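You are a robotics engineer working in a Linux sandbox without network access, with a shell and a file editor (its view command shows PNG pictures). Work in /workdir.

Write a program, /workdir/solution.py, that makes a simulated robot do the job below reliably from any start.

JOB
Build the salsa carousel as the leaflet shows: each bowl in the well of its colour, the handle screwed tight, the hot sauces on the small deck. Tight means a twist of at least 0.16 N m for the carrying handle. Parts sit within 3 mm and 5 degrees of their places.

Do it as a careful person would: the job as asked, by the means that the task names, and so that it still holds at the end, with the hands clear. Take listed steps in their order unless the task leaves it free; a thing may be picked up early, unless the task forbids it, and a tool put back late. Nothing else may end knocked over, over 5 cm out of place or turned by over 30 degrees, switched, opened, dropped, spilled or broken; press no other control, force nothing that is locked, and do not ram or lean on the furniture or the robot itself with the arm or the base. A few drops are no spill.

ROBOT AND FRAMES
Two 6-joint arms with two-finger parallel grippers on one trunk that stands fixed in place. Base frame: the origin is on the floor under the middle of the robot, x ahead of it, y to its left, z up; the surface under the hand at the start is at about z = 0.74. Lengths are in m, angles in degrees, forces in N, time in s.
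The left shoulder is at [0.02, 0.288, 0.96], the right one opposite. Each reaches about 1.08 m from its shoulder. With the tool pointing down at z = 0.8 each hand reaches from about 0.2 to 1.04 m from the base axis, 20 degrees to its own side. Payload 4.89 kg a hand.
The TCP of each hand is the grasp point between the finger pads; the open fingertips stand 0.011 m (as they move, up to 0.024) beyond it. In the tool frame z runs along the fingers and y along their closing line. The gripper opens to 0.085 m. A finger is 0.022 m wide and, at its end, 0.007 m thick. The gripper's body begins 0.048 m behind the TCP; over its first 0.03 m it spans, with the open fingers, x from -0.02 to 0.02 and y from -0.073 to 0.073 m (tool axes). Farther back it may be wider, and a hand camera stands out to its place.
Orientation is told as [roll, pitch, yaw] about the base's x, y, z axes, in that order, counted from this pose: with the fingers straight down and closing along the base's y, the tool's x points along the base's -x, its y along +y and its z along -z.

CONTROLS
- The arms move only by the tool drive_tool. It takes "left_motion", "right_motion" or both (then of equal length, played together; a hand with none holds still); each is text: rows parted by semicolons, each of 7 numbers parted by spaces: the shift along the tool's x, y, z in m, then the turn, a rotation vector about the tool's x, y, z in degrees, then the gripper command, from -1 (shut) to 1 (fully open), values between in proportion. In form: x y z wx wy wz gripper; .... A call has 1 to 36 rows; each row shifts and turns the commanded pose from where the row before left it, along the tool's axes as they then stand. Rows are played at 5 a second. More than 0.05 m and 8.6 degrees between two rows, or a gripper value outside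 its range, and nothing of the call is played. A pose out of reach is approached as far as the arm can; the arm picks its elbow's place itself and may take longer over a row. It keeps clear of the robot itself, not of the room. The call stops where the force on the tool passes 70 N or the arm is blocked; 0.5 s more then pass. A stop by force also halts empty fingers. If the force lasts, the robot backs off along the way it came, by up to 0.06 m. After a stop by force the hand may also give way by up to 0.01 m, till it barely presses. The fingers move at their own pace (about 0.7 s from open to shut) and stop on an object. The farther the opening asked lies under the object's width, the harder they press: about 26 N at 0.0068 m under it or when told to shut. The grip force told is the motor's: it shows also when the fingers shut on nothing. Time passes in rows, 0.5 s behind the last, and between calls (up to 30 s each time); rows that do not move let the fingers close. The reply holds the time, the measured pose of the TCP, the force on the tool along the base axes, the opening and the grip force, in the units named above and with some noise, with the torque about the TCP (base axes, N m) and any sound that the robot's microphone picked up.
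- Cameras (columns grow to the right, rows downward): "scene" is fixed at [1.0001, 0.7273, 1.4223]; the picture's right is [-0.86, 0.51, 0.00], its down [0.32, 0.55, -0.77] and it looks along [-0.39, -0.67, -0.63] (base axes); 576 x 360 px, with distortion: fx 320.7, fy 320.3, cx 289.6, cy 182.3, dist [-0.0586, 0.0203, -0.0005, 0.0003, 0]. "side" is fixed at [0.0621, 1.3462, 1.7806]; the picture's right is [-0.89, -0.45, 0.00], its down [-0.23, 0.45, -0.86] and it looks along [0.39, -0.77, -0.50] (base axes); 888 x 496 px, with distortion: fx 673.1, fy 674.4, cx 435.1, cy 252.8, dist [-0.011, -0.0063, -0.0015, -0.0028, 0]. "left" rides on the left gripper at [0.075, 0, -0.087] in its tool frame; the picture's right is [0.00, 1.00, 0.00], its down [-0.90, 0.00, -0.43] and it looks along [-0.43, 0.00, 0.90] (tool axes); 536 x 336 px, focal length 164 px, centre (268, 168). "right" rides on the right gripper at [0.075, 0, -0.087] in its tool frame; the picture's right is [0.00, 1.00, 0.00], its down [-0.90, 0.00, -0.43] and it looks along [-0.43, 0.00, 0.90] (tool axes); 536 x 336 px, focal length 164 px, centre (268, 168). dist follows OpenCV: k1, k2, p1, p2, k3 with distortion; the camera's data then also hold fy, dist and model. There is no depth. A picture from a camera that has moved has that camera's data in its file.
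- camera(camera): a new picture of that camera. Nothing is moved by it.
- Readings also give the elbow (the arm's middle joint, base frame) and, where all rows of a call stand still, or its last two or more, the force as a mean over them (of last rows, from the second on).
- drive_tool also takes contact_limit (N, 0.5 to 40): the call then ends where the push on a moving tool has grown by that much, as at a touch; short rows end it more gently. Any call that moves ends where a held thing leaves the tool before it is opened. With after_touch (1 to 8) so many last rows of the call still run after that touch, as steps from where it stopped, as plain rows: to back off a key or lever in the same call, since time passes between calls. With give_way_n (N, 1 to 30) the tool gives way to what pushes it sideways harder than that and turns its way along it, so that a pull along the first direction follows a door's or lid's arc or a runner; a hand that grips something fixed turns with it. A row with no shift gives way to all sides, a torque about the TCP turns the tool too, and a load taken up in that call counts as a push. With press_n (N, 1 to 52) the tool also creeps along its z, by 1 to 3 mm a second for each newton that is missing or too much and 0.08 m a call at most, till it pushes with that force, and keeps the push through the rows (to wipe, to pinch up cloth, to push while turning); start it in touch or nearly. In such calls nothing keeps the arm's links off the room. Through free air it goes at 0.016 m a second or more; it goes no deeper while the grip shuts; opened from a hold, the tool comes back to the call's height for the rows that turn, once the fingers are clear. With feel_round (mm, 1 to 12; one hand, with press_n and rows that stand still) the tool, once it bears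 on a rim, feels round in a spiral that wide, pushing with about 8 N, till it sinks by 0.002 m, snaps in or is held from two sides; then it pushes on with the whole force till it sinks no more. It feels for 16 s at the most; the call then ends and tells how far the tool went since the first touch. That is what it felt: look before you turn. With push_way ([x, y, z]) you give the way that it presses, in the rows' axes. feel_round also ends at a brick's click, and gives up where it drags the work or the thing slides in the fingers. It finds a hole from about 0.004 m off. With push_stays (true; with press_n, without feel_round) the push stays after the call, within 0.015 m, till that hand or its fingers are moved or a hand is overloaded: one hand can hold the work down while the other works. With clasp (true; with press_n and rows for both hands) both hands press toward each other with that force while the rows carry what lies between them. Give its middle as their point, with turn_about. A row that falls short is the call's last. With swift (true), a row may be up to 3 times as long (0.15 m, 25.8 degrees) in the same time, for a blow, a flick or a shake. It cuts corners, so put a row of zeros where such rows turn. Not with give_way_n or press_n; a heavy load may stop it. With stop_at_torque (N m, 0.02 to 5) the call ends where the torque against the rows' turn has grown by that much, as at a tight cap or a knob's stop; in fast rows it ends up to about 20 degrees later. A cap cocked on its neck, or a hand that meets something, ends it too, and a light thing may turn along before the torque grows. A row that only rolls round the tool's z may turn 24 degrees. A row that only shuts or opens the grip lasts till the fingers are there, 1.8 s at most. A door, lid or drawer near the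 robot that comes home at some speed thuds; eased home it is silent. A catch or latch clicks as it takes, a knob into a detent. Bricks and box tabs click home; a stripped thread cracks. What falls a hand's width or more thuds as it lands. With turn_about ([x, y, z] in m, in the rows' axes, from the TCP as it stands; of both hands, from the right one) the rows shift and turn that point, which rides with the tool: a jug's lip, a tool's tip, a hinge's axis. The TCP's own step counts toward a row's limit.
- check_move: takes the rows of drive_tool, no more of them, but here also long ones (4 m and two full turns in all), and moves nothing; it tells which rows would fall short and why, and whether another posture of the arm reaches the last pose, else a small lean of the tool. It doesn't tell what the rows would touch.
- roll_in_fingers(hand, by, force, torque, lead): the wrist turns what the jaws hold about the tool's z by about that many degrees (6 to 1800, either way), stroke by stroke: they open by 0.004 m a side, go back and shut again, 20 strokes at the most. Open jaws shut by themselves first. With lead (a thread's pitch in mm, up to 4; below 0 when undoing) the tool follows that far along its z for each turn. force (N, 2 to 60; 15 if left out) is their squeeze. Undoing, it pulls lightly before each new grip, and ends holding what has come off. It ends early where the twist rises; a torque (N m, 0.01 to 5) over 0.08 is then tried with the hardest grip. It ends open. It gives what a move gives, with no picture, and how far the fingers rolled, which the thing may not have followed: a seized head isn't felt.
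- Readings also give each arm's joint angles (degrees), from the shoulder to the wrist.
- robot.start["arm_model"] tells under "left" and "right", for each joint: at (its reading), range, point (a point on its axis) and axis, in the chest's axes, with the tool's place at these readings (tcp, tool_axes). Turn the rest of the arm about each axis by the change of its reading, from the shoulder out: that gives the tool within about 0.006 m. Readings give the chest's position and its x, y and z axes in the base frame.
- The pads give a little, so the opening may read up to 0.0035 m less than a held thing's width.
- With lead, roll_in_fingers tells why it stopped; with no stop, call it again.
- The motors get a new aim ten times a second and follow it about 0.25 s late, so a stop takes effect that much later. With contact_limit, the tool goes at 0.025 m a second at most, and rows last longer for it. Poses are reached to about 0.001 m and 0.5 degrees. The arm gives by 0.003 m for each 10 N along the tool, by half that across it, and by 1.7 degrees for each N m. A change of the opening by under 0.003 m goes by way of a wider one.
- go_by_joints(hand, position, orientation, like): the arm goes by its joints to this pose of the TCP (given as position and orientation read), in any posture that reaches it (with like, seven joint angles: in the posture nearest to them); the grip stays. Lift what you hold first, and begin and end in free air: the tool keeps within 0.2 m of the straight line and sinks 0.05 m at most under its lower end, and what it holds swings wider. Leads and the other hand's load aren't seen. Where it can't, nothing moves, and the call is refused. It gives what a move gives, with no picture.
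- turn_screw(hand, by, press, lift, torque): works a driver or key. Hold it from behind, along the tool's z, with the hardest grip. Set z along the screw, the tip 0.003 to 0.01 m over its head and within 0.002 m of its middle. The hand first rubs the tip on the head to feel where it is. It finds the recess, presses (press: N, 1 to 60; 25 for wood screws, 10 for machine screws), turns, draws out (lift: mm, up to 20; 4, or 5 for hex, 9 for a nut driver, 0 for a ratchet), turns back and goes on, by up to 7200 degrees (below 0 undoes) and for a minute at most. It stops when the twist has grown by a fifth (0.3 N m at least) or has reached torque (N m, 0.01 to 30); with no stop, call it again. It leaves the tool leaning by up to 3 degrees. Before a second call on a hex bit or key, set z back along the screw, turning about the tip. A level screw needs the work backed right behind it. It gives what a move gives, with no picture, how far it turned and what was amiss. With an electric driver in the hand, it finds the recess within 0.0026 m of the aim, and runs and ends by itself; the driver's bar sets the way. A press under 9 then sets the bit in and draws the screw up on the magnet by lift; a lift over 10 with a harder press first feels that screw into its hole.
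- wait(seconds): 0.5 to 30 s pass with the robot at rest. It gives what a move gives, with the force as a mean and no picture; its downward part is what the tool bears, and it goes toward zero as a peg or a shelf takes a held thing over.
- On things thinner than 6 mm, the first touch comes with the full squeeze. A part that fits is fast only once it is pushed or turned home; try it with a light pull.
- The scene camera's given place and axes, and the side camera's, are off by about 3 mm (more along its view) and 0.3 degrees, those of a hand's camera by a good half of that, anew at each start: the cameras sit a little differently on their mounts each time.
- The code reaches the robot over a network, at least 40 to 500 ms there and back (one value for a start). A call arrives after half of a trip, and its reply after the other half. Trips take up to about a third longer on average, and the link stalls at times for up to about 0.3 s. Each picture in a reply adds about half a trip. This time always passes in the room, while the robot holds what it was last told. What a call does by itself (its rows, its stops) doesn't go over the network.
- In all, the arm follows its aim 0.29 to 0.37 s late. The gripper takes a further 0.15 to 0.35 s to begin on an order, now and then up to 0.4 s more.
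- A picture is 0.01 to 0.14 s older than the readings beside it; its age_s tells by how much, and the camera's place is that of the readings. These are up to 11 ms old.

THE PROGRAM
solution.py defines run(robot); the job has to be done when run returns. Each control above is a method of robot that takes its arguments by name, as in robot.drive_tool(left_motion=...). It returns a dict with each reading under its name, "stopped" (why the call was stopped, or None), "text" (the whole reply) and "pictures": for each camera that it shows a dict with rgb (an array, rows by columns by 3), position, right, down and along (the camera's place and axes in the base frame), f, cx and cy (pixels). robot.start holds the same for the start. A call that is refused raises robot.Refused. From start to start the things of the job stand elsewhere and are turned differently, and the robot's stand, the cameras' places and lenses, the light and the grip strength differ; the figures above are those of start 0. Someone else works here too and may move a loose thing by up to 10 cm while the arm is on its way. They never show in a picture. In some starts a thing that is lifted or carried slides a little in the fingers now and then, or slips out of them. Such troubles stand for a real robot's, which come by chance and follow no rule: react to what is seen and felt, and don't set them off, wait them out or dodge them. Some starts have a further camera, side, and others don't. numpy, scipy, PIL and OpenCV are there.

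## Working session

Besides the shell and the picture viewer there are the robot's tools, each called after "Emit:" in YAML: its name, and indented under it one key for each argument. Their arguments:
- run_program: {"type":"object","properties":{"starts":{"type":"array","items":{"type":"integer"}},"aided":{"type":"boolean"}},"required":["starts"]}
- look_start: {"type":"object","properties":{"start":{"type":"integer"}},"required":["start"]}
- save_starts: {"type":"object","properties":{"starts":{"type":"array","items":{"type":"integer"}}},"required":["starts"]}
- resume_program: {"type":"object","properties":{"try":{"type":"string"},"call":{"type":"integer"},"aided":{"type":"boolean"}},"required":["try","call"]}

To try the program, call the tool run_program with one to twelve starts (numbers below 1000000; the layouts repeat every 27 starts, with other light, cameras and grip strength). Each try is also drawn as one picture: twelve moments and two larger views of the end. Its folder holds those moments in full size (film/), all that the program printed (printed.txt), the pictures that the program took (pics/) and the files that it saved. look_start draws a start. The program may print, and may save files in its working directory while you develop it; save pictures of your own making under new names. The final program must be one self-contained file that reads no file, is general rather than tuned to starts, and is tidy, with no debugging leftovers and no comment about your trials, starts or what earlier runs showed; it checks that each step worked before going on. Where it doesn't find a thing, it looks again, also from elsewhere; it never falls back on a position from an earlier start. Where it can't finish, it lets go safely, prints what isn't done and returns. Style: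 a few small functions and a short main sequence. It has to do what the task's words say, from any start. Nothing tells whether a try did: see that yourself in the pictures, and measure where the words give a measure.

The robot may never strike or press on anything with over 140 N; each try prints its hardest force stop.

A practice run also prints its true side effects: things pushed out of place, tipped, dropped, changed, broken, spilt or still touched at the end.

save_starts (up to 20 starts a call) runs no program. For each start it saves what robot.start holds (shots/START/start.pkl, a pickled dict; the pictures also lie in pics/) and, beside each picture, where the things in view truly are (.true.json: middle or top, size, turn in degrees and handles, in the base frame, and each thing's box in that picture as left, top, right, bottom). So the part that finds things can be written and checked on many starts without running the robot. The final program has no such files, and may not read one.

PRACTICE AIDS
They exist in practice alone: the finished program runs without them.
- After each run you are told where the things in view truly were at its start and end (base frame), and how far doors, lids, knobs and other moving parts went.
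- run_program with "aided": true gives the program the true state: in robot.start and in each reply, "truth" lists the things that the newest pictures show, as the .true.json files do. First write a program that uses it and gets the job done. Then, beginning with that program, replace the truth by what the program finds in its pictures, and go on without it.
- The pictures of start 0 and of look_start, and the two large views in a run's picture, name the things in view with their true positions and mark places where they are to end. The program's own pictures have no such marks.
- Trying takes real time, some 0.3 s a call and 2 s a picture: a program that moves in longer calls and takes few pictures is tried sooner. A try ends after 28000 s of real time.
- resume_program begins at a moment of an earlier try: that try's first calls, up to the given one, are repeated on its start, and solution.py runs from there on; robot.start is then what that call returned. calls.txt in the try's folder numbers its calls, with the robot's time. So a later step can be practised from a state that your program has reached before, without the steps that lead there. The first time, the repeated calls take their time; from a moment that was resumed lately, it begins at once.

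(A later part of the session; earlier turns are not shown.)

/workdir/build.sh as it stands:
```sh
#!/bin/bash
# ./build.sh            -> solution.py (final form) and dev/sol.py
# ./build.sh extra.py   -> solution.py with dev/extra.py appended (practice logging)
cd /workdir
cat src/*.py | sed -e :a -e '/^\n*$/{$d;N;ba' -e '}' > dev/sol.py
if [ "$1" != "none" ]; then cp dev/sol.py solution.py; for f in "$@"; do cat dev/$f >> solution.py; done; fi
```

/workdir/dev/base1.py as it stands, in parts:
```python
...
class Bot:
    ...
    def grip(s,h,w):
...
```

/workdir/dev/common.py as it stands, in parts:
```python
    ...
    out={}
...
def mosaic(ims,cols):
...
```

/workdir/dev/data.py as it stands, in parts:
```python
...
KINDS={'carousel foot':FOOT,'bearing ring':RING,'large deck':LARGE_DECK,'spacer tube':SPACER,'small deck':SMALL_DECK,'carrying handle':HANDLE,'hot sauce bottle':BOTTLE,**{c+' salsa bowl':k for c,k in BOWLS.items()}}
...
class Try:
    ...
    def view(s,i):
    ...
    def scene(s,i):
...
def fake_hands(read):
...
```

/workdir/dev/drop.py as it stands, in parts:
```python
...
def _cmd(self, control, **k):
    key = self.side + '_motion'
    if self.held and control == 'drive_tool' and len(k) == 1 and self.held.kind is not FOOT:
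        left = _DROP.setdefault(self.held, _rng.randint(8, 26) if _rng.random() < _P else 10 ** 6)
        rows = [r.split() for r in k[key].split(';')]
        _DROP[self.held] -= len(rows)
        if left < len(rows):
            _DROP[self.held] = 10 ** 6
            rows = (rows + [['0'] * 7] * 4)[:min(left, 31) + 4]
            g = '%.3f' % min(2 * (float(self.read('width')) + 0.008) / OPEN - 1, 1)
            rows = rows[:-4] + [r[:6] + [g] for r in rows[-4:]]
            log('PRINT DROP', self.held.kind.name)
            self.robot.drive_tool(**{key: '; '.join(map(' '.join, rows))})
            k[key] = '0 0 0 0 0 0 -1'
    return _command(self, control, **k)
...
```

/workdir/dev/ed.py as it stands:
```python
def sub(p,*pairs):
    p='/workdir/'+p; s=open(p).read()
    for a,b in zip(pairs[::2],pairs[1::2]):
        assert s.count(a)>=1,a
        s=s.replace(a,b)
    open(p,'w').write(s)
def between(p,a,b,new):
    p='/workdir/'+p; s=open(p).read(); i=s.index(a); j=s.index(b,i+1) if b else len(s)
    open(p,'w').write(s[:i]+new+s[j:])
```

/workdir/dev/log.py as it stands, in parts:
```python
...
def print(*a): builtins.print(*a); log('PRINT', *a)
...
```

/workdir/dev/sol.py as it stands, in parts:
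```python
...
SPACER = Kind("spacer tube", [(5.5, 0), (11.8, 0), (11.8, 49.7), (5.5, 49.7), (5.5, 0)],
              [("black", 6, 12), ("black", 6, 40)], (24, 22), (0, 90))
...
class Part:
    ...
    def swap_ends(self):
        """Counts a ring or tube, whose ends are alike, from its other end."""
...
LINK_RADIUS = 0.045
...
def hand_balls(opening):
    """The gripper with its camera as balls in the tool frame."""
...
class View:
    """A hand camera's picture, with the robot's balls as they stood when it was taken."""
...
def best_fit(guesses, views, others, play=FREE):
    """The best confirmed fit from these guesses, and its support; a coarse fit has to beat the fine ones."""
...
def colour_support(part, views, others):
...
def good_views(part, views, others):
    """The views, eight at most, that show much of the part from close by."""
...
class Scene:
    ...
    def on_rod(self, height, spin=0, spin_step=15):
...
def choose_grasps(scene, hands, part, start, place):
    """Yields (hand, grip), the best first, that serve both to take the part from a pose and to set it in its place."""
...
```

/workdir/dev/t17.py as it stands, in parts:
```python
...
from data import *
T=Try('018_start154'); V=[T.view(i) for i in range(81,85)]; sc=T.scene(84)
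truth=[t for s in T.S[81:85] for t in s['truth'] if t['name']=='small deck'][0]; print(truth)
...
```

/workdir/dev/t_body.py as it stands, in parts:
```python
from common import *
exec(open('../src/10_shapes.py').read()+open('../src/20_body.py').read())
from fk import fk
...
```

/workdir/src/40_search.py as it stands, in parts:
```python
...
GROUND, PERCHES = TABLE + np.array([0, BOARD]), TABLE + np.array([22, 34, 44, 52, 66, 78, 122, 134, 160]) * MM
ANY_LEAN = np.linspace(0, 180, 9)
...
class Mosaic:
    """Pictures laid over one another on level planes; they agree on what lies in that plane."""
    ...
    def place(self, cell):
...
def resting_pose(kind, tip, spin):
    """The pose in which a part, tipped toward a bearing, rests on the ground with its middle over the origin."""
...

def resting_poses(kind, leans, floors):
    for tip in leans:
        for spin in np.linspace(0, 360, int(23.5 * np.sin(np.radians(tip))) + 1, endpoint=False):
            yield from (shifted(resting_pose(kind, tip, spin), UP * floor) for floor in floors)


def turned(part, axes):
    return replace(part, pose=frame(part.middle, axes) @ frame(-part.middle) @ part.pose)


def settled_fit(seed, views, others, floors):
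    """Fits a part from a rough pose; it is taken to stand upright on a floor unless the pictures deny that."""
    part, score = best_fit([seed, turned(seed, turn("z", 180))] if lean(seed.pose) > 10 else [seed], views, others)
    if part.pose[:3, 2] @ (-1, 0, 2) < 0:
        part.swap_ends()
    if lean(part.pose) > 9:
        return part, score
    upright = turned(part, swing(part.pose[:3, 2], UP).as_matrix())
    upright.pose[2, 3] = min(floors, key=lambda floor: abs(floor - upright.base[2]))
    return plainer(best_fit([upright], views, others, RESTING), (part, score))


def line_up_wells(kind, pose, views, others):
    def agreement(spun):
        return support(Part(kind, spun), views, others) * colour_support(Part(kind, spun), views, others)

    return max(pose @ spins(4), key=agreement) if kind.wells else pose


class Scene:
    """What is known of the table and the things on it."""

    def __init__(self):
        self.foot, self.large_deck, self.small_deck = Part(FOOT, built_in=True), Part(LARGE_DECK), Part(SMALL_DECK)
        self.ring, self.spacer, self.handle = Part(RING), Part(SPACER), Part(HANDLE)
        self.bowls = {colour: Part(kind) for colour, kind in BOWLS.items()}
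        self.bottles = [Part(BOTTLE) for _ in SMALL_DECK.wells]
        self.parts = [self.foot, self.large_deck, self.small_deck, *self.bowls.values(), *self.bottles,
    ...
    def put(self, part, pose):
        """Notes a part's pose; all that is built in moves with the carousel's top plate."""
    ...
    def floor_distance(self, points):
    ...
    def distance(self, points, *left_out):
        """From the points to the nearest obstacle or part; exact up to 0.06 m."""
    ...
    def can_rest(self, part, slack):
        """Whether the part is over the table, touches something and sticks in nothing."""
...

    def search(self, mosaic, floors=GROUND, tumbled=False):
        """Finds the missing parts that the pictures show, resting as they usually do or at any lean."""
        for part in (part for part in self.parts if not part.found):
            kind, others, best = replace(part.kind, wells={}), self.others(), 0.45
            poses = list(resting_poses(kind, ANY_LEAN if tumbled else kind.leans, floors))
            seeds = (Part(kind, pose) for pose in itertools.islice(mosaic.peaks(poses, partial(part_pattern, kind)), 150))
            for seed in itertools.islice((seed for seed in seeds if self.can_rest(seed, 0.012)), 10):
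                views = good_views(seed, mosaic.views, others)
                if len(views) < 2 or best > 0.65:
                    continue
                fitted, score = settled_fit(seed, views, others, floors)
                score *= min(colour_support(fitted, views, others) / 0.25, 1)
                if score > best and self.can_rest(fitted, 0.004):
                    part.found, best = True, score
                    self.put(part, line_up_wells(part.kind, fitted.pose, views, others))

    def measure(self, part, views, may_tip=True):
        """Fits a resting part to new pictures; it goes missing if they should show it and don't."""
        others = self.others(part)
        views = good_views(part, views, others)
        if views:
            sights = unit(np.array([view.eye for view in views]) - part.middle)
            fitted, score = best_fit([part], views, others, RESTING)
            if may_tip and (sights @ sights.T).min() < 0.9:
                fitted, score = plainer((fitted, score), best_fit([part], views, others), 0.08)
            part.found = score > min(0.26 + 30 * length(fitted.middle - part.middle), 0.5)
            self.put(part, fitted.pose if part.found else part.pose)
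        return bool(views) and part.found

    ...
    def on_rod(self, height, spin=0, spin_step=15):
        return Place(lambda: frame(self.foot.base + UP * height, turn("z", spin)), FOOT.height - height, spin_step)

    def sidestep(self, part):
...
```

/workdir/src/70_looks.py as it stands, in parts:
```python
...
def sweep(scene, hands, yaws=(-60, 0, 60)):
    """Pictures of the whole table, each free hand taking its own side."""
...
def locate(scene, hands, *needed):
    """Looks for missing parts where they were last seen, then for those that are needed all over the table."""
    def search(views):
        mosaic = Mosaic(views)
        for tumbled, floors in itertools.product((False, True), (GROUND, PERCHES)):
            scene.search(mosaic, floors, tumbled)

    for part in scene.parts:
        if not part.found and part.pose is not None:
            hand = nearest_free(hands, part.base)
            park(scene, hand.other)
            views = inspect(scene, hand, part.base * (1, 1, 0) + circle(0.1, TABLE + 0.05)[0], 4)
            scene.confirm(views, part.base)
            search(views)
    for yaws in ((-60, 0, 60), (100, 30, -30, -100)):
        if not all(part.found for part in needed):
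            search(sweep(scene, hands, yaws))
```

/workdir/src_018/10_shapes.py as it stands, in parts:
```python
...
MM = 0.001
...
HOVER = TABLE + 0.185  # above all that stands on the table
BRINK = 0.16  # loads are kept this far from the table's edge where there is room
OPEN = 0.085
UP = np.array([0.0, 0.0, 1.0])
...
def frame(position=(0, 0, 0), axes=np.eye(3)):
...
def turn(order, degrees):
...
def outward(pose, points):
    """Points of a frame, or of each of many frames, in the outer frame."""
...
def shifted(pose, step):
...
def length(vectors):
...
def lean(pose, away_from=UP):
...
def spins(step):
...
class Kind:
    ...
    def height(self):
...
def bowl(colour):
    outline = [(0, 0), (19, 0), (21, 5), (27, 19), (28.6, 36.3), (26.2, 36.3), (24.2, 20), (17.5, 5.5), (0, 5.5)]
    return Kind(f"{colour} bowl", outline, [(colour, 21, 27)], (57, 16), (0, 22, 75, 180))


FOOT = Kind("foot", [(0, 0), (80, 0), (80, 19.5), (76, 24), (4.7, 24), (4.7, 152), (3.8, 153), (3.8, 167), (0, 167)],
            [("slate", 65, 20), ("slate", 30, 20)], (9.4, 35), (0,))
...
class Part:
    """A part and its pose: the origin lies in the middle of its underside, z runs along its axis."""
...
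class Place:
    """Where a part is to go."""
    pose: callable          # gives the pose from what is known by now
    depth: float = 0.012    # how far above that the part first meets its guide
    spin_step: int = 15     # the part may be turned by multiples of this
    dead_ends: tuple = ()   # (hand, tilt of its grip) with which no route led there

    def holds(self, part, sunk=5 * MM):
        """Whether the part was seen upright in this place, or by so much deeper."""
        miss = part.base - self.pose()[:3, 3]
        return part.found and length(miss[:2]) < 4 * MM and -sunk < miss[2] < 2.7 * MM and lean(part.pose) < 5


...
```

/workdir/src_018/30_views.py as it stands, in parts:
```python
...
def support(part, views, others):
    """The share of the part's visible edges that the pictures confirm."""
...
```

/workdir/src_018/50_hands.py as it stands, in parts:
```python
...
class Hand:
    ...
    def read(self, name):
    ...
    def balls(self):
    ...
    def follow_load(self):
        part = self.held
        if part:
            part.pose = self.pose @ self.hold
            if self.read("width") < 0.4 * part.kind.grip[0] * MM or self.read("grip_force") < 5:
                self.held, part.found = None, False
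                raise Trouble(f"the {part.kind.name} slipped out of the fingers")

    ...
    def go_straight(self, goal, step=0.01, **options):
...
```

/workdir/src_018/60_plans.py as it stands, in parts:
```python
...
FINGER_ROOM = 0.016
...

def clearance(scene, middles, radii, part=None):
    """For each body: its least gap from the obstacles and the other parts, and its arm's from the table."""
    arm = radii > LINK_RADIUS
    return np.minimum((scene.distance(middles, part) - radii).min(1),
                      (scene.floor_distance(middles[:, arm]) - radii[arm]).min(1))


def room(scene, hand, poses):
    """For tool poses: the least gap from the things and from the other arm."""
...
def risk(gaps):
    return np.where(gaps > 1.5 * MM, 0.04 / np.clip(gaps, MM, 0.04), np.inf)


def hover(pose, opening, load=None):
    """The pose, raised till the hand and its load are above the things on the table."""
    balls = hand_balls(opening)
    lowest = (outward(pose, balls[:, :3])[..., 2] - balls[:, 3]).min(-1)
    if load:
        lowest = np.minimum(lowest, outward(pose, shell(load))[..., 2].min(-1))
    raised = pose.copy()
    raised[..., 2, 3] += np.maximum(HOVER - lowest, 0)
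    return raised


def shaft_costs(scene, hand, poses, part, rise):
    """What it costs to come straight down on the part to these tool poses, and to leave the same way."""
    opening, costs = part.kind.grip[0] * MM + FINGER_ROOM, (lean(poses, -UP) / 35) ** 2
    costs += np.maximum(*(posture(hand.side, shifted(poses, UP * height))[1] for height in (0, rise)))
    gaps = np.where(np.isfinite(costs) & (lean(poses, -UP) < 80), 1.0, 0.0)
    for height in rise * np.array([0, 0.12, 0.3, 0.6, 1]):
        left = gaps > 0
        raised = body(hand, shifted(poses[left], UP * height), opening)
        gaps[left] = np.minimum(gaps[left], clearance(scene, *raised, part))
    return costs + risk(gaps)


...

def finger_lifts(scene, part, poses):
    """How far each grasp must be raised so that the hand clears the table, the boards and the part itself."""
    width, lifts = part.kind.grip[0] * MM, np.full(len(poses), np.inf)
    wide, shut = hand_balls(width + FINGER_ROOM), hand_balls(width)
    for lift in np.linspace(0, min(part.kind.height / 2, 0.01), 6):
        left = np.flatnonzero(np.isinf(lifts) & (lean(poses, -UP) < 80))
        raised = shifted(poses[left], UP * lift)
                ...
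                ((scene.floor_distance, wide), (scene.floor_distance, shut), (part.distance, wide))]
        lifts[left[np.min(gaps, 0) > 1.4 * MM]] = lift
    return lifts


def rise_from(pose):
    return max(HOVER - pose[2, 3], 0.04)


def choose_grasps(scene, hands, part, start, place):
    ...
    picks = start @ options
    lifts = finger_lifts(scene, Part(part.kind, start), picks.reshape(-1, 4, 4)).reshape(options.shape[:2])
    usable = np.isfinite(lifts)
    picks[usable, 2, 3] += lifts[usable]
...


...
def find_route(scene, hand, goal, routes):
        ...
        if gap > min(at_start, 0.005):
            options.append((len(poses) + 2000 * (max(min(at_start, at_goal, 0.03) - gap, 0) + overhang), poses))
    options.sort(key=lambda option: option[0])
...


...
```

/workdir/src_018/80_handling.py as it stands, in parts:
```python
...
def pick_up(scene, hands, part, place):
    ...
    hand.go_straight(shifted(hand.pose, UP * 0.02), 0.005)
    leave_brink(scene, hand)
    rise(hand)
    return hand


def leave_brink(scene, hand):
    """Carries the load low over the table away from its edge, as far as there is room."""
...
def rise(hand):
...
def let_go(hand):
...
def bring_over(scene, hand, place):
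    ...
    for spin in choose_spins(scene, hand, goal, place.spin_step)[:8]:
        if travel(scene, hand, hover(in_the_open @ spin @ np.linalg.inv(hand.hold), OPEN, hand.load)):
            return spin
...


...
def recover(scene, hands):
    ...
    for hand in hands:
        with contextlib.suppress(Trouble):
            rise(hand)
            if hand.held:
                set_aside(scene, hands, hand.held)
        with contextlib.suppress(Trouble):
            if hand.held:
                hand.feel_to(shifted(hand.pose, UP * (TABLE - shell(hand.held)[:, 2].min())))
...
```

```bash
cd /workdir/dev && export OMP_NUM_THREADS=1 OPENBLAS_NUM_THREADS=1 && python - <<'E'
from ed import *
between('src/40_search.py','    def search(self','    def measure(self','''    def sightings(self, mosaic, kind, leans, floors):
        """Yields (score, pose) for the likeliest places of such a part."""
        others = self.others()
        for tip in leans:
            peaks = mosaic.peaks(list(resting_poses(kind, tip, floors)), partial(part_pattern, kind))
            seeds = (Part(kind, pose) for pose in itertools.islice(peaks, 100))
            for seed in itertools.islice((seed for seed in seeds if self.can_rest(seed, 0.012)), 5):
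                views = good_views(seed, mosaic.views, others)
                if len(views) > 1 and colour_support(seed, views, others) > 0.1:
                    fitted, score = settled_fit(seed, views, others, floors)
                    if self.can_rest(fitted, 0.004):
                        yield score * min(colour_support(fitted, views, others) / 0.25, 1), fitted.pose

    def search(self, mosaic, floors=GROUND, tumbled=False):
        """Finds the missing parts that the pictures show, resting as they usually do or at any lean."""
        for part in (part for part in self.parts if not part.found):
            kind, best, others = part.kind, 0.45, self.others()
            for score, pose in self.sightings(mosaic, replace(kind, wells={}), ANY_LEAN if tumbled else kind.leans, floors):
                if score > best:
                    best = score
                    self.put(part, line_up_wells(kind, pose, good_views(Part(kind, pose), mosaic.views, others), others))
                if score > 0.6:
                    break
            part.found = best > 0.45

''')
between('src/40_search.py','def resting_poses(','def turned(','''def resting_poses(kind, tip, floors):
    for spin in np.linspace(0, 360, int(23.5 * np.sin(np.radians(tip))) + 1, endpoint=False):
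        yield from (shifted(resting_pose(kind, tip, spin), UP * floor) for floor in floors)


''')
sub('src/40_search.py','''    part, score = best_fit([seed, turned(seed, turn("z", 180))] if lean(seed.pose) > 10 else [seed], views, others)
''','''    guesses = [turned(seed, spin[:3, :3]) for spin in spins(90 if 10 < lean(seed.pose) < 170 else 360)]
    part, score = best_fit([best_fit(guesses, views, others)[0]], views, others)
''')
sub('src/10_shapes.py','(0, 22, 75, 180)','(0, 20, 69, 180)')
E
../build.sh none
cat > t21.py <<'E'
# true and best false scores in the drop cases and in some surveys
import sys,time
from data import *
if 'loc' in sys.argv:
    def slopes(self):
        smooth=cv2.GaussianBlur(np.float32(self.rgb),(0,0),.6)
        gain=(length(self.camera.table_colour)/np.maximum(length(cv2.blur(smooth,(9,9))),40))[...,None]**float(sys.argv[2])
        return [np.float32(gain)*cv2.Scharr(smooth,-1,*o,scale=1/32) for o in((1,0),(0,1))]
    View.slopes=lru_cache(10)(slopes)
cases=[('019_start170',74,4,6),('019_start173',59,4,3),('019_start171',160,4,10),('019_start166',52,4,1),('018_start154',81,4,2),('019_start162',108,4,11),('019_start171',0,30,10),('019_start171',0,30,5),('019_start171',0,30,9),('019_start171',0,30,11),('019_start171',0,30,12),('019_start171',164,22,10),('018_start154',85,22,2)]
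for r,i0,n,pi in cases:
    T=Try(r); V=[T.view(i) for i in range(i0,i0+n)]; sc=T.scene(i0+n-1 if i0 else 80); part=sc.parts[pi]; t0=time.time()
    tr=min((t for s in T.S[i0:i0+n] for t in s['truth'] if KINDS.get(t['name']) is part.kind),key=lambda t:length(part.middle-t['centre'])); part.found=False
    m=Mosaic(V); kind=replace(part.kind,wells={}); true,false,near=[0],[0],[0]
    for floors in (GROUND,PERCHES):
        for score,pose in sc.sightings(m,kind,ANY_LEAN if i0 else kind.leans,floors):
            d=length(Part(kind,pose).middle-tr['centre']); a=abs(min(lean(pose),180-lean(pose))-min(tr['tilt'],180-tr['tilt']))
            (true if d<.003 and a<7 else near if d<.03 else false).append(score)
    print(r,i0,'%-15s true %.2f near %.2f false %.2f  %.0fs'%(kind.name,max(true),max(near),max(false),time.time()-t0),flush=True)
E
(timeout 570 python t21.py > /tmp/a.txt & timeout 570 python t21.py loc 0.7 > /tmp/b.txt; wait); paste /tmp/a.txt /tmp/b.txt | cut -c1-75,105-200
```

```text
019_start170 74 red bowl        true 0.58 near 0.37 false 0.42  34s	019_sta 0.59 near 0.37 false 0.42  34s
019_start173 59 blue bowl       true 0.66 near 0.35 false 0.27  32s	019_sta 0.69 near 0.37 false 0.29  33s
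019_start171 160 carrying handle true 0.43 near 0.25 false 0.29  34s	019_stue 0.50 near 0.30 false 0.37  35s
019_start166 52 large deck      true 0.68 near 0.46 false 0.26  57s	019_sta 0.69 near 0.48 false 0.27  58s
018_start154 81 small deck      true 0.56 near 0.22 false 0.23  54s	018_sta 0.59 near 0.24 false 0.27  54s
019_start162 108 spacer tube     true 0.65 near 0.26 false 0.50  31s	019_stue 0.70 near 0.29 false 0.40  31s
019_start171 0 carrying handle true 0.42 near 0.00 false 0.13  20s	019_star.50 near 0.00 false 0.14  20s
019_start171 0 green bowl      true 0.50 near 0.44 false 0.00  22s	019_star.53 near 0.47 false 0.00  22s
019_start171 0 hot sauce       true 0.61 near 0.00 false 0.14  23s	019_star.62 near 0.00 false 0.15  23s
019_start171 0 spacer tube     true 0.63 near 0.00 false 0.13  13s	019_star.56 near 0.61 false 0.20  14s
019_start171 0 bearing ring    true 0.81 near 0.00 false 0.37  11s	019_star.80 near 0.00 false 0.37  11s
019_start171 164 carrying handle true 0.41 near 0.31 false 0.29  54s	019_stue 0.49 near 0.30 false 0.34  57s
018_start154 85 small deck      true 0.62 near 0.22 false 0.27  67s	018_sta 0.64 near 0.20 false 0.30  67s
```

```bash
cd /workdir/dev && export OMP_NUM_THREADS=1 OPENBLAS_NUM_THREADS=1 && python - <<'E'
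from ed import *
between('src/40_search.py','    def sightings(self','    def measure(self','''    def sightings(self, mosaic, kind, tip, floors):
        """Yields (score, pose) for the likeliest places of such a part at about this lean."""
        others = self.others()
        peaks = mosaic.peaks(list(resting_poses(kind, tip, floors)), partial(part_pattern, kind))
        seeds = (Part(kind, pose) for pose in itertools.islice(peaks, 100))
        for seed in itertools.islice((seed for seed in seeds if self.can_rest(seed, 0.012)), 6):
            views = good_views(seed, mosaic.views, others)
            if len(views) > 1 and colour_support(seed, views, others) > 0.1:
                fitted, score = settled_fit(seed, views, others, floors)
                if self.can_rest(fitted, 0.004):
                    yield score * min(colour_support(fitted, views, others) / 0.25, 1), fitted.pose

    def search(self, mosaic, thorough=False):
        """Finds the missing parts that the pictures show; if thorough, also aslant or on top of others."""
        for part in (part for part in self.parts if not part.found):
            kind, others, best = part.kind, self.others(), (0.45, None)
            ways = [(tip, GROUND) for tip in kind.leans] + thorough * [*itertools.product(ANY_LEAN, (GROUND, PERCHES))]
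            for seen in (seen for way in ways for seen in self.sightings(mosaic, replace(kind, wells={}), *way)):
                best = max(best, seen, key=lambda seen: seen[0])
                if best[0] > 0.6:
                    break
            if best[1] is not None:
                self.put(part, line_up_wells(Part(kind, best[1]), mosaic.views, others))
                part.found = True

''')
between('src/40_search.py','def line_up_wells(','class Scene','''def line_up_wells(part, views, others):
    """The part's pose, spun about its axis so that its wells lie on those in the pictures."""
    def agreement(spun):
        return support(spun, views, others) * colour_support(spun, views, others)

    views, poses = good_views(part, views, others), part.pose @ spins(4 if part.kind.wells else 360)
    return max((Part(part.kind, pose) for pose in poses), key=agreement).pose


''')
between('src/70_looks.py','    def search(views):','    for part in scene.parts:','')
sub('src/70_looks.py','''            search(views)
''','''            scene.search(Mosaic(views), thorough=True)
''','''            search(sweep(scene, hands, yaws))''','''            scene.search(Mosaic(sweep(scene, hands, yaws)), thorough=True)''')
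sub('src/30_views.py','''    def slopes(self):
        smooth = cv2.GaussianBlur(np.float32(self.rgb), (0, 0), 0.6)
        return [cv2.Scharr(smooth, -1, *order, scale=1 / 32) for order in ((1, 0), (0, 1))]
''','''    def slopes(self):
        """The picture's slopes along its columns and rows, raised where it is dark."""
        smooth = cv2.GaussianBlur(np.float32(self.rgb), (0, 0), 0.6)
        light = np.float32(length(cv2.blur(smooth, (9, 9))) / length(self.camera.table_colour)).clip(0.35, 1)[..., None]
        return [cv2.Scharr(smooth, -1, *order, scale=1 / 32) / light ** 0.8 for order in ((1, 0), (0, 1))]
''')
sub('src/10_shapes.py','''    dead_ends: tuple''','''    slack: float = 0.004    # how far beside that it may be seen when it sits well
    dead_ends: tuple''','length(miss[:2]) < 4 * MM and','length(miss[:2]) < self.slack and',
'''OPEN = 0.085''','''ELBOW_ROOM = 0.03  # the gap that a hand and its load keep on their way where they can
OPEN = 0.085''')
sub('src/40_search.py','''        return Place(lambda: frame(self.foot.base + UP * height, turn("z", spin)), FOOT.height - height, spin_step)
''','''        def pose():
            return frame(self.foot.base + UP * height, turn("z", spin))

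        return Place(pose, FOOT.height - height, spin_step, slack=0.009)
''')
sub('src/50_hands.py','''self.read("width") < 0.4 * part.kind.grip[0] * MM or''','''self.read("width") < 1.5 * MM or''')
sub('src/60_plans.py','''    """For each body: its least gap from the obstacles and the other parts, and its arm's from the table."""
    arm = radii > LINK_RADIUS
    return np.minimum((scene.distance(middles, part) - radii).min(1),
                      (scene.floor_distance(middles[:, arm]) - radii[arm]).min(1))
''','''    """For each body: its least gap from the obstacles and the other parts, and that of its bulk from the table."""
    bulk = radii >= bulk_radius
    return np.minimum((scene.distance(middles, part) - radii).min(1),
                      (scene.floor_distance(middles[:, bulk]) - radii[bulk]).min(1))
''','def clearance(scene, middles, radii, part=None):','def clearance(scene, middles, radii, part, bulk_radius=0):',
'clearance(scene, *raised, part))','clearance(scene, *raised, part, 0.01))',
'min(at_start, at_goal, 0.03)','min(at_start, at_goal, ELBOW_ROOM)',
'''def shaft_costs(''','''def clear_over(scene, hand, pose, place):
    """The pose, raised till the load is as high as its place's mouth and no farther than it needs for room."""
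    poses = np.linspace(hover(pose, OPEN, hand.load, place.pose()[2, 3] + place.depth + 0.018), hover(pose, OPEN, hand.load), 8)
    return next(iter(poses[room(scene, hand, poses) > ELBOW_ROOM]), poses[-1])


def shaft_costs(''',
'''def hover(pose, opening, load=None):
    """The pose, raised till the hand and its load are above the things on the table."""''','''def hover(pose, opening, load=None, height=HOVER):
    """The pose, raised till the hand and its load are above that height."""''','np.maximum(HOVER - lowest, 0)','np.maximum(height - lowest, 0)')
between('src/60_plans.py','def finger_lifts(','def rise_from','''def finger_lifts(scene, part, start, poses):
    """How far each grasp must be raised so that the hand clears the part and what it lies on."""
    def underneath(points):
        return np.min([scene.floor_distance(points), *(plate.distance(points) for plate in plates)], 0)

    width, lifts = part.kind.grip[0] * MM, np.full(len(poses), np.inf)
    wide, shut = hand_balls(width + FINGER_ROOM), hand_balls(width)
    plates = [other for other in scene.others(part) if other.built_in and other.distance(start[:3, 3]) < 0.03]
    for lift in np.linspace(0, min(part.kind.height / 2, 0.01), 6):
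        left = np.flatnonzero(np.isinf(lifts) & (lean(poses, -UP) < 80))
        raised = shifted(poses[left], UP * lift)
        gaps = [(distance(outward(raised, balls[:, :3])) - balls[:, 3]).min(1) for distance, balls in
                ((underneath, wide), (underneath, shut), (Part(part.kind, start).distance, wide))]
        lifts[left[np.min(gaps, 0) > 1.6 * MM]] = lift
    return lifts


''')
sub('src/60_plans.py','finger_lifts(scene, Part(part.kind, start), picks','finger_lifts(scene, part, start, picks','> 1.6 * MM]] = lift','> 1.4 * MM]] = lift','gaps > 1.5 * MM, 0.04','gaps > 1.4 * MM, 0.04')
sub('src/80_handling.py','''    leave_brink(scene, hand)
    rise(hand)
''','''    leave_brink(scene, hand)
    hand.go_straight(clear_over(scene, hand, hand.pose, place), 0.02)
''','hover(in_the_open @ spin @ np.linalg.inv(hand.hold), OPEN, hand.load)','clear_over(scene, hand, in_the_open @ spin @ np.linalg.inv(hand.hold), place)',
'''        with contextlib.suppress(Trouble):
            rise(hand)
            if hand.held:
                set_aside''','''        with contextlib.suppress(Trouble):
            if not (hand.held or hand.opening):
                let_go(hand)
            rise(hand)
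            if hand.held:
                set_aside''')
E
../build.sh none; cat dry.py; sed -i 's/^_DROP = {}; _rng = random.Random(); _P = .*/_DROP = {}; _rng = random.Random(); _P = {RING: 0.1, LARGE_DECK: 0.25, SPACER: 0.6, SMALL_DECK: 0.8, HANDLE: 0.7, BOTTLE: 0.5}/; s/_rng.randint(8, 26) if _rng.random() < _P else/_rng.randint(10, 26) if _rng.random() < _P.get(self.held.kind, 0.3) else/' drop.py
```

```text
"""Dry run of the whole planning on a surveyed scene, with a kinematic stand-in for the robot and no pictures."""
from data import *
import sys, time
class Robot(FakeRobot):
    def drive_tool(s, **k):
        side='left' if 'left_motion' in k else 'right'; h=s.H[side=='right']; P=h.pose
        for row in k[side+'_motion'].split(';'):
            v=np.array(row.split(),float); P=P@frame(v[:3],Rotation.from_rotvec(v[3:6],degrees=True).as_matrix())
        put(h,P); w=(v[6]+1)/2*OPEN; f=0
        if w<1e-3:
            p=h.held or min(s.sc.parts,key=lambda p:length(p.middle-P[:3,3])+(p.kind is FOOT)*.03+p.built_in*.02); w=p.kind.grip[0]*MM; f=25
        s.n+=1
        return {'stopped':None,side+'_width':round(w,4),side+'_grip_force':f}
class V:
    def __init__(s,h): s.eye=outward(h.pose,CAMERA_PLACE)
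Hand.picture=lambda h:V(h); Scene.measure=lambda *a,**k:True; Scene.confirm=lambda *a:None; sol.measure_load=lambda *a:None
def tr(name,show):
    f=getattr(sol,name)
    def g(*a,**k):
        out=f(*a,**k); print(show(out,*a),end='',flush=True); return out
    setattr(sol,name,g)
tr('approach',lambda h,sc,p,g:' %s%s%.0f'%(p.kind.name[:3],h.side[0].upper(),lean(h.pose,-UP)))
tr('insert',lambda o,sc,h,goal,d:'>%.0f%s'%(lean(h.pose,-UP),'' if length((goal[:3,3]-sc.foot.base)[:2])<.1 else '(aside %.0f)'%lean(goal)))
_lb=sol.leave_brink
def lb(sc,h):
    a=sc.from_edge(h.held.middle); _lb(sc,h); b=sc.from_edge(h.held.middle)
    if a<.1: print('[%.0f-%.0f]'%(a*100,b*100),end='')
sol.leave_brink=lb
def dry(r,change=None):
    T=Try(r); i=next((i for i,s in enumerate(T.S) if s['parts'] and s['parts'][0][1]),None)
    sc=T.scene(i); sc.map_furniture(Mosaic([T.view(k) for k in range(i)])); H=fake_hands(T.S[i-1]['read'])
    R=Robot(); R.H,R.sc,R.n=H,sc,0
    for h in H: h.robot=R
    if change: change(sc)
    print(r,int(r.split('start')[1])%27,end=':'); t=time.time()
    try:
        build(sc,H)
        for h in H: park(sc,h)
        print(' OK %.0fs'%(time.time()-t)); return True
    except (Impossible,Trouble) as e: print(' FAIL',e)
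Robot.roll_in_fingers=lambda s,**k:{'stopped':'tight'}
if __name__=='__main__':
    seen=set()
    for d in sorted(glob.glob('/workdir/runs/%s/shots.pkl'%sys.argv[1]))[::-1]:
        r=d.split('/')[3]; l=int(r.split('start')[1])%27
        if l not in seen: seen.add(l); dry(r)
```

```bash
cd /workdir/dev && export OMP_NUM_THREADS=1 OPENBLAS_NUM_THREADS=1 && cat > t22.py <<'E'
from data import *
T=Try('019_start162'); sc=T.scene(112); H=fake_hands(T.S[112]['read']); p=sc.spacer; print(p.found,p.middle)
for k in range(2):
  for place in (sc.on_rod(.07), Place(frame((.65,-.35,.75)).copy), Place(shifted(resting_pose(SPACER,90,180),(.65,-.35,.75)).copy)):
    g=list(choose_grasps(sc,H,p,p.pose,place)); print(len(g),[(h.side,round(lean(p.pose@x,-UP))) for h,x in g[:3]])
  p.swap_ends()
E
python t22.py; (timeout 560 python dry.py '018*' > /tmp/a.txt 2>&1 & timeout 560 python dry.py '017*' > /tmp/b.txt 2>&1; wait); cat /tmp/a.txt /tmp/b.txt
```

```text
True [ 0.69 -0.16  0.8 ]
0 []
0 []
0 []
4 [('right', 30), ('right', 30), ('right', 15)]
3 [('right', 30), ('right', 30), ('right', 15)]
13 [('right', 30), ('right', 15), ('right', 15)]
018_start161 26: beaR35>35 larL35>35 bluR0[6-16]>0 yelR9>15 greR15>15 redR3>25 spaR35>35 smaR0>0 carR15>15 carR0 hotR15[4-16]>15 hotL15[5-16]>15 hotR15[3-16]>15 OK 25s
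018_start158 23: beaR35>35 larL35>35 bluR25>25 yelR15>15 greR27[9-16]>45 redR15>15 spaR35>35 smaR15>15 carR15>15 carL0 hotL15>15 hotL15>15 hotL15>15 OK 24s
018_start156 21: beaR35>35 larL30>30 bluR15[5-16]>15 yelR0[5-16]>0 greR25>25 redR15>15 spaR35>35 smaR0>0 carR15>15 carL0 hotL30>60 hotL15[2-16]>15 hotL15>15 OK 25s
018_start155 20: beaR35>35 larL30>30 bluR9[3-16]>30 yelL15>15 greR25>25 redR0[7-16]>0 spaR30>30 smaR0>0 carR25>25 carL0 hotL15[9-16]>15 hotR15[7-16]>15 hotL15>15 OK 27s
018_start154 19: beaR35>35 larL35>35 bluR35>35 yelR10[4-16]>15 greR25>25 redR0>0 spaR32>60 smaR0>0 carR15>15 carL0 hotL15[3-16]>15 hotL15[2-16]>15 hotL15>15 OK 25s
018_start153 18: beaR35>35 redR0[10-16]>0(aside 0) larL35>35 bluR15>15 yelR5[2-16]>15 greR25>25 redR15>15 spaR30>30 smaR0>0 carR35>35 carL0 hotL47[9-13]>45 hotR15[8-16]>15 hotL45[2-16]>45 OK 28s
018_start151 16: beaR35>35 larL30>30 bluR15>15 yelR0>0 greR15>15 redR14>30 spaR30>30 smaR0>0 carR15>15 carL0 hotL15[6-16]>15 hotL15>15 hotL15>15 OK 25s
018_start142 7: beaR35>35 larL35>35 bluR10[1-16]>15 yelR15[6-16]>15 greR25>25 redL16[2-16]>15 spaR35>35 smaR15>15 carR35[9-16]>35 carL0 hotR15[5-16]>15 hotL15>15 hotL15[1-16]>15 OK 24s
018_start136 1: beaR35>35 larL30>30 bluR15>15 yelR15[9-16]>15 greR15>15 redR0>0 spaR45[2-16]>45 smaR0>0 carR0>0 carR0 hotL15[8-16]>15 hotR15[9-16]>15 hotL15>15 OK 24s
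017_start130 22: beaR19>35 larL35>35 bluR7[4-16]>30 yelR0>0 greR15>15 redL0[8-16]>0 spaR30>30 smaR15>15 carR15>15 carL0 hotR15>15 hotL15>15 hotL15[8-16]>15 OK 25s
017_start126 18: beaR35>35 redR0[10-16]>0(aside 0) larL35>35 bluR15>15 yelR14[2-16]>30 greR25>25 redR15>15 spaR30>30 smaR0>0 carR35>35 carL0 hotR15[8-16]>15 hotL15[9-16]>75 hotL45[2-16]>45 OK 27s
017_start123 15: beaR35>35 smaR0>0(aside 0) hotR0>0(aside 0) larL35>35 bluR12[2-16]>30 yelL0>0 greR0[10-16]>0 redR8[4-16]>35 spaR35>35 smaR0>0 carR25>25 carR0 hotR15[9-16]>15 hotL15[4-16]>15 hotL15>15 OK 30s
017_start122 14: beaR35>35 hotL0>0(aside 0) larL35>35 bluR25>25 yelL0[6-16]>0 greR35>35 redR15>15 spaR30[2-16]>30 smaR15>15 carR15>15 carL0 hotR15>15 hotL15[5-16]>15 hotL15>15 OK 28s
017_start118 10: beaR35>35 larL35>35 bluL0[4-16]>0 yelR15[4-16]>15 greR15>15 redR0>0 spaR35>35 smaR15>15 carR15>15 carR0 hotR15>15 hotL15>15 hotL21[7-16]>75 OK 26s
017_start115 7: beaR35>35 larL35>35 bluR10[1-16]>15 yelR15[6-16]>15 greR25>25 redL16[2-16]>15 spaR35>35 smaR15>15 carR35[9-16]>35 carL0 hotR15[5-16]>15 hotL15>15 hotL15[1-16]>15 OK 25s
017_start112 4: beaR35>35 hotL0>0(aside 0) larL30>30 bluR15>15 yelR0[5-16]>0 greR15>15 redR0>0 spaR30[3-16]>30 smaR0>0 carR25>25 carR0 hotR15>15 hotL15[5-16]>15 hotL15>15 OK 26s
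017_start109 1: beaR35>35 larL30>30 bluR15>15 yelR15[9-16]>15 greR15>15 redR0>0 spaR45[1-16]>45 smaR0>0 carR0>0 carR0 hotR15[8-16]>15 hotL15[7-16]>15 hotL15>15 OK 24s
017_start108 0: beaR35[6-16]>35 smaR0>0(aside 0) hotL15>15(aside 0) larL35>35 bluR15[6-16]>15 yelR0>0 greR15>35 redR15>15 spaR30>30 smaR0>0 carR0[10-16]>0 carR0 hotR15[9-16]>15 hotL15[9-16]>15 hotL15>15 OK 27s
```

```bash
cd /workdir && ./build.sh log.py drop.py && rm -rf src_018.tmp
```

```text
(no output)
```

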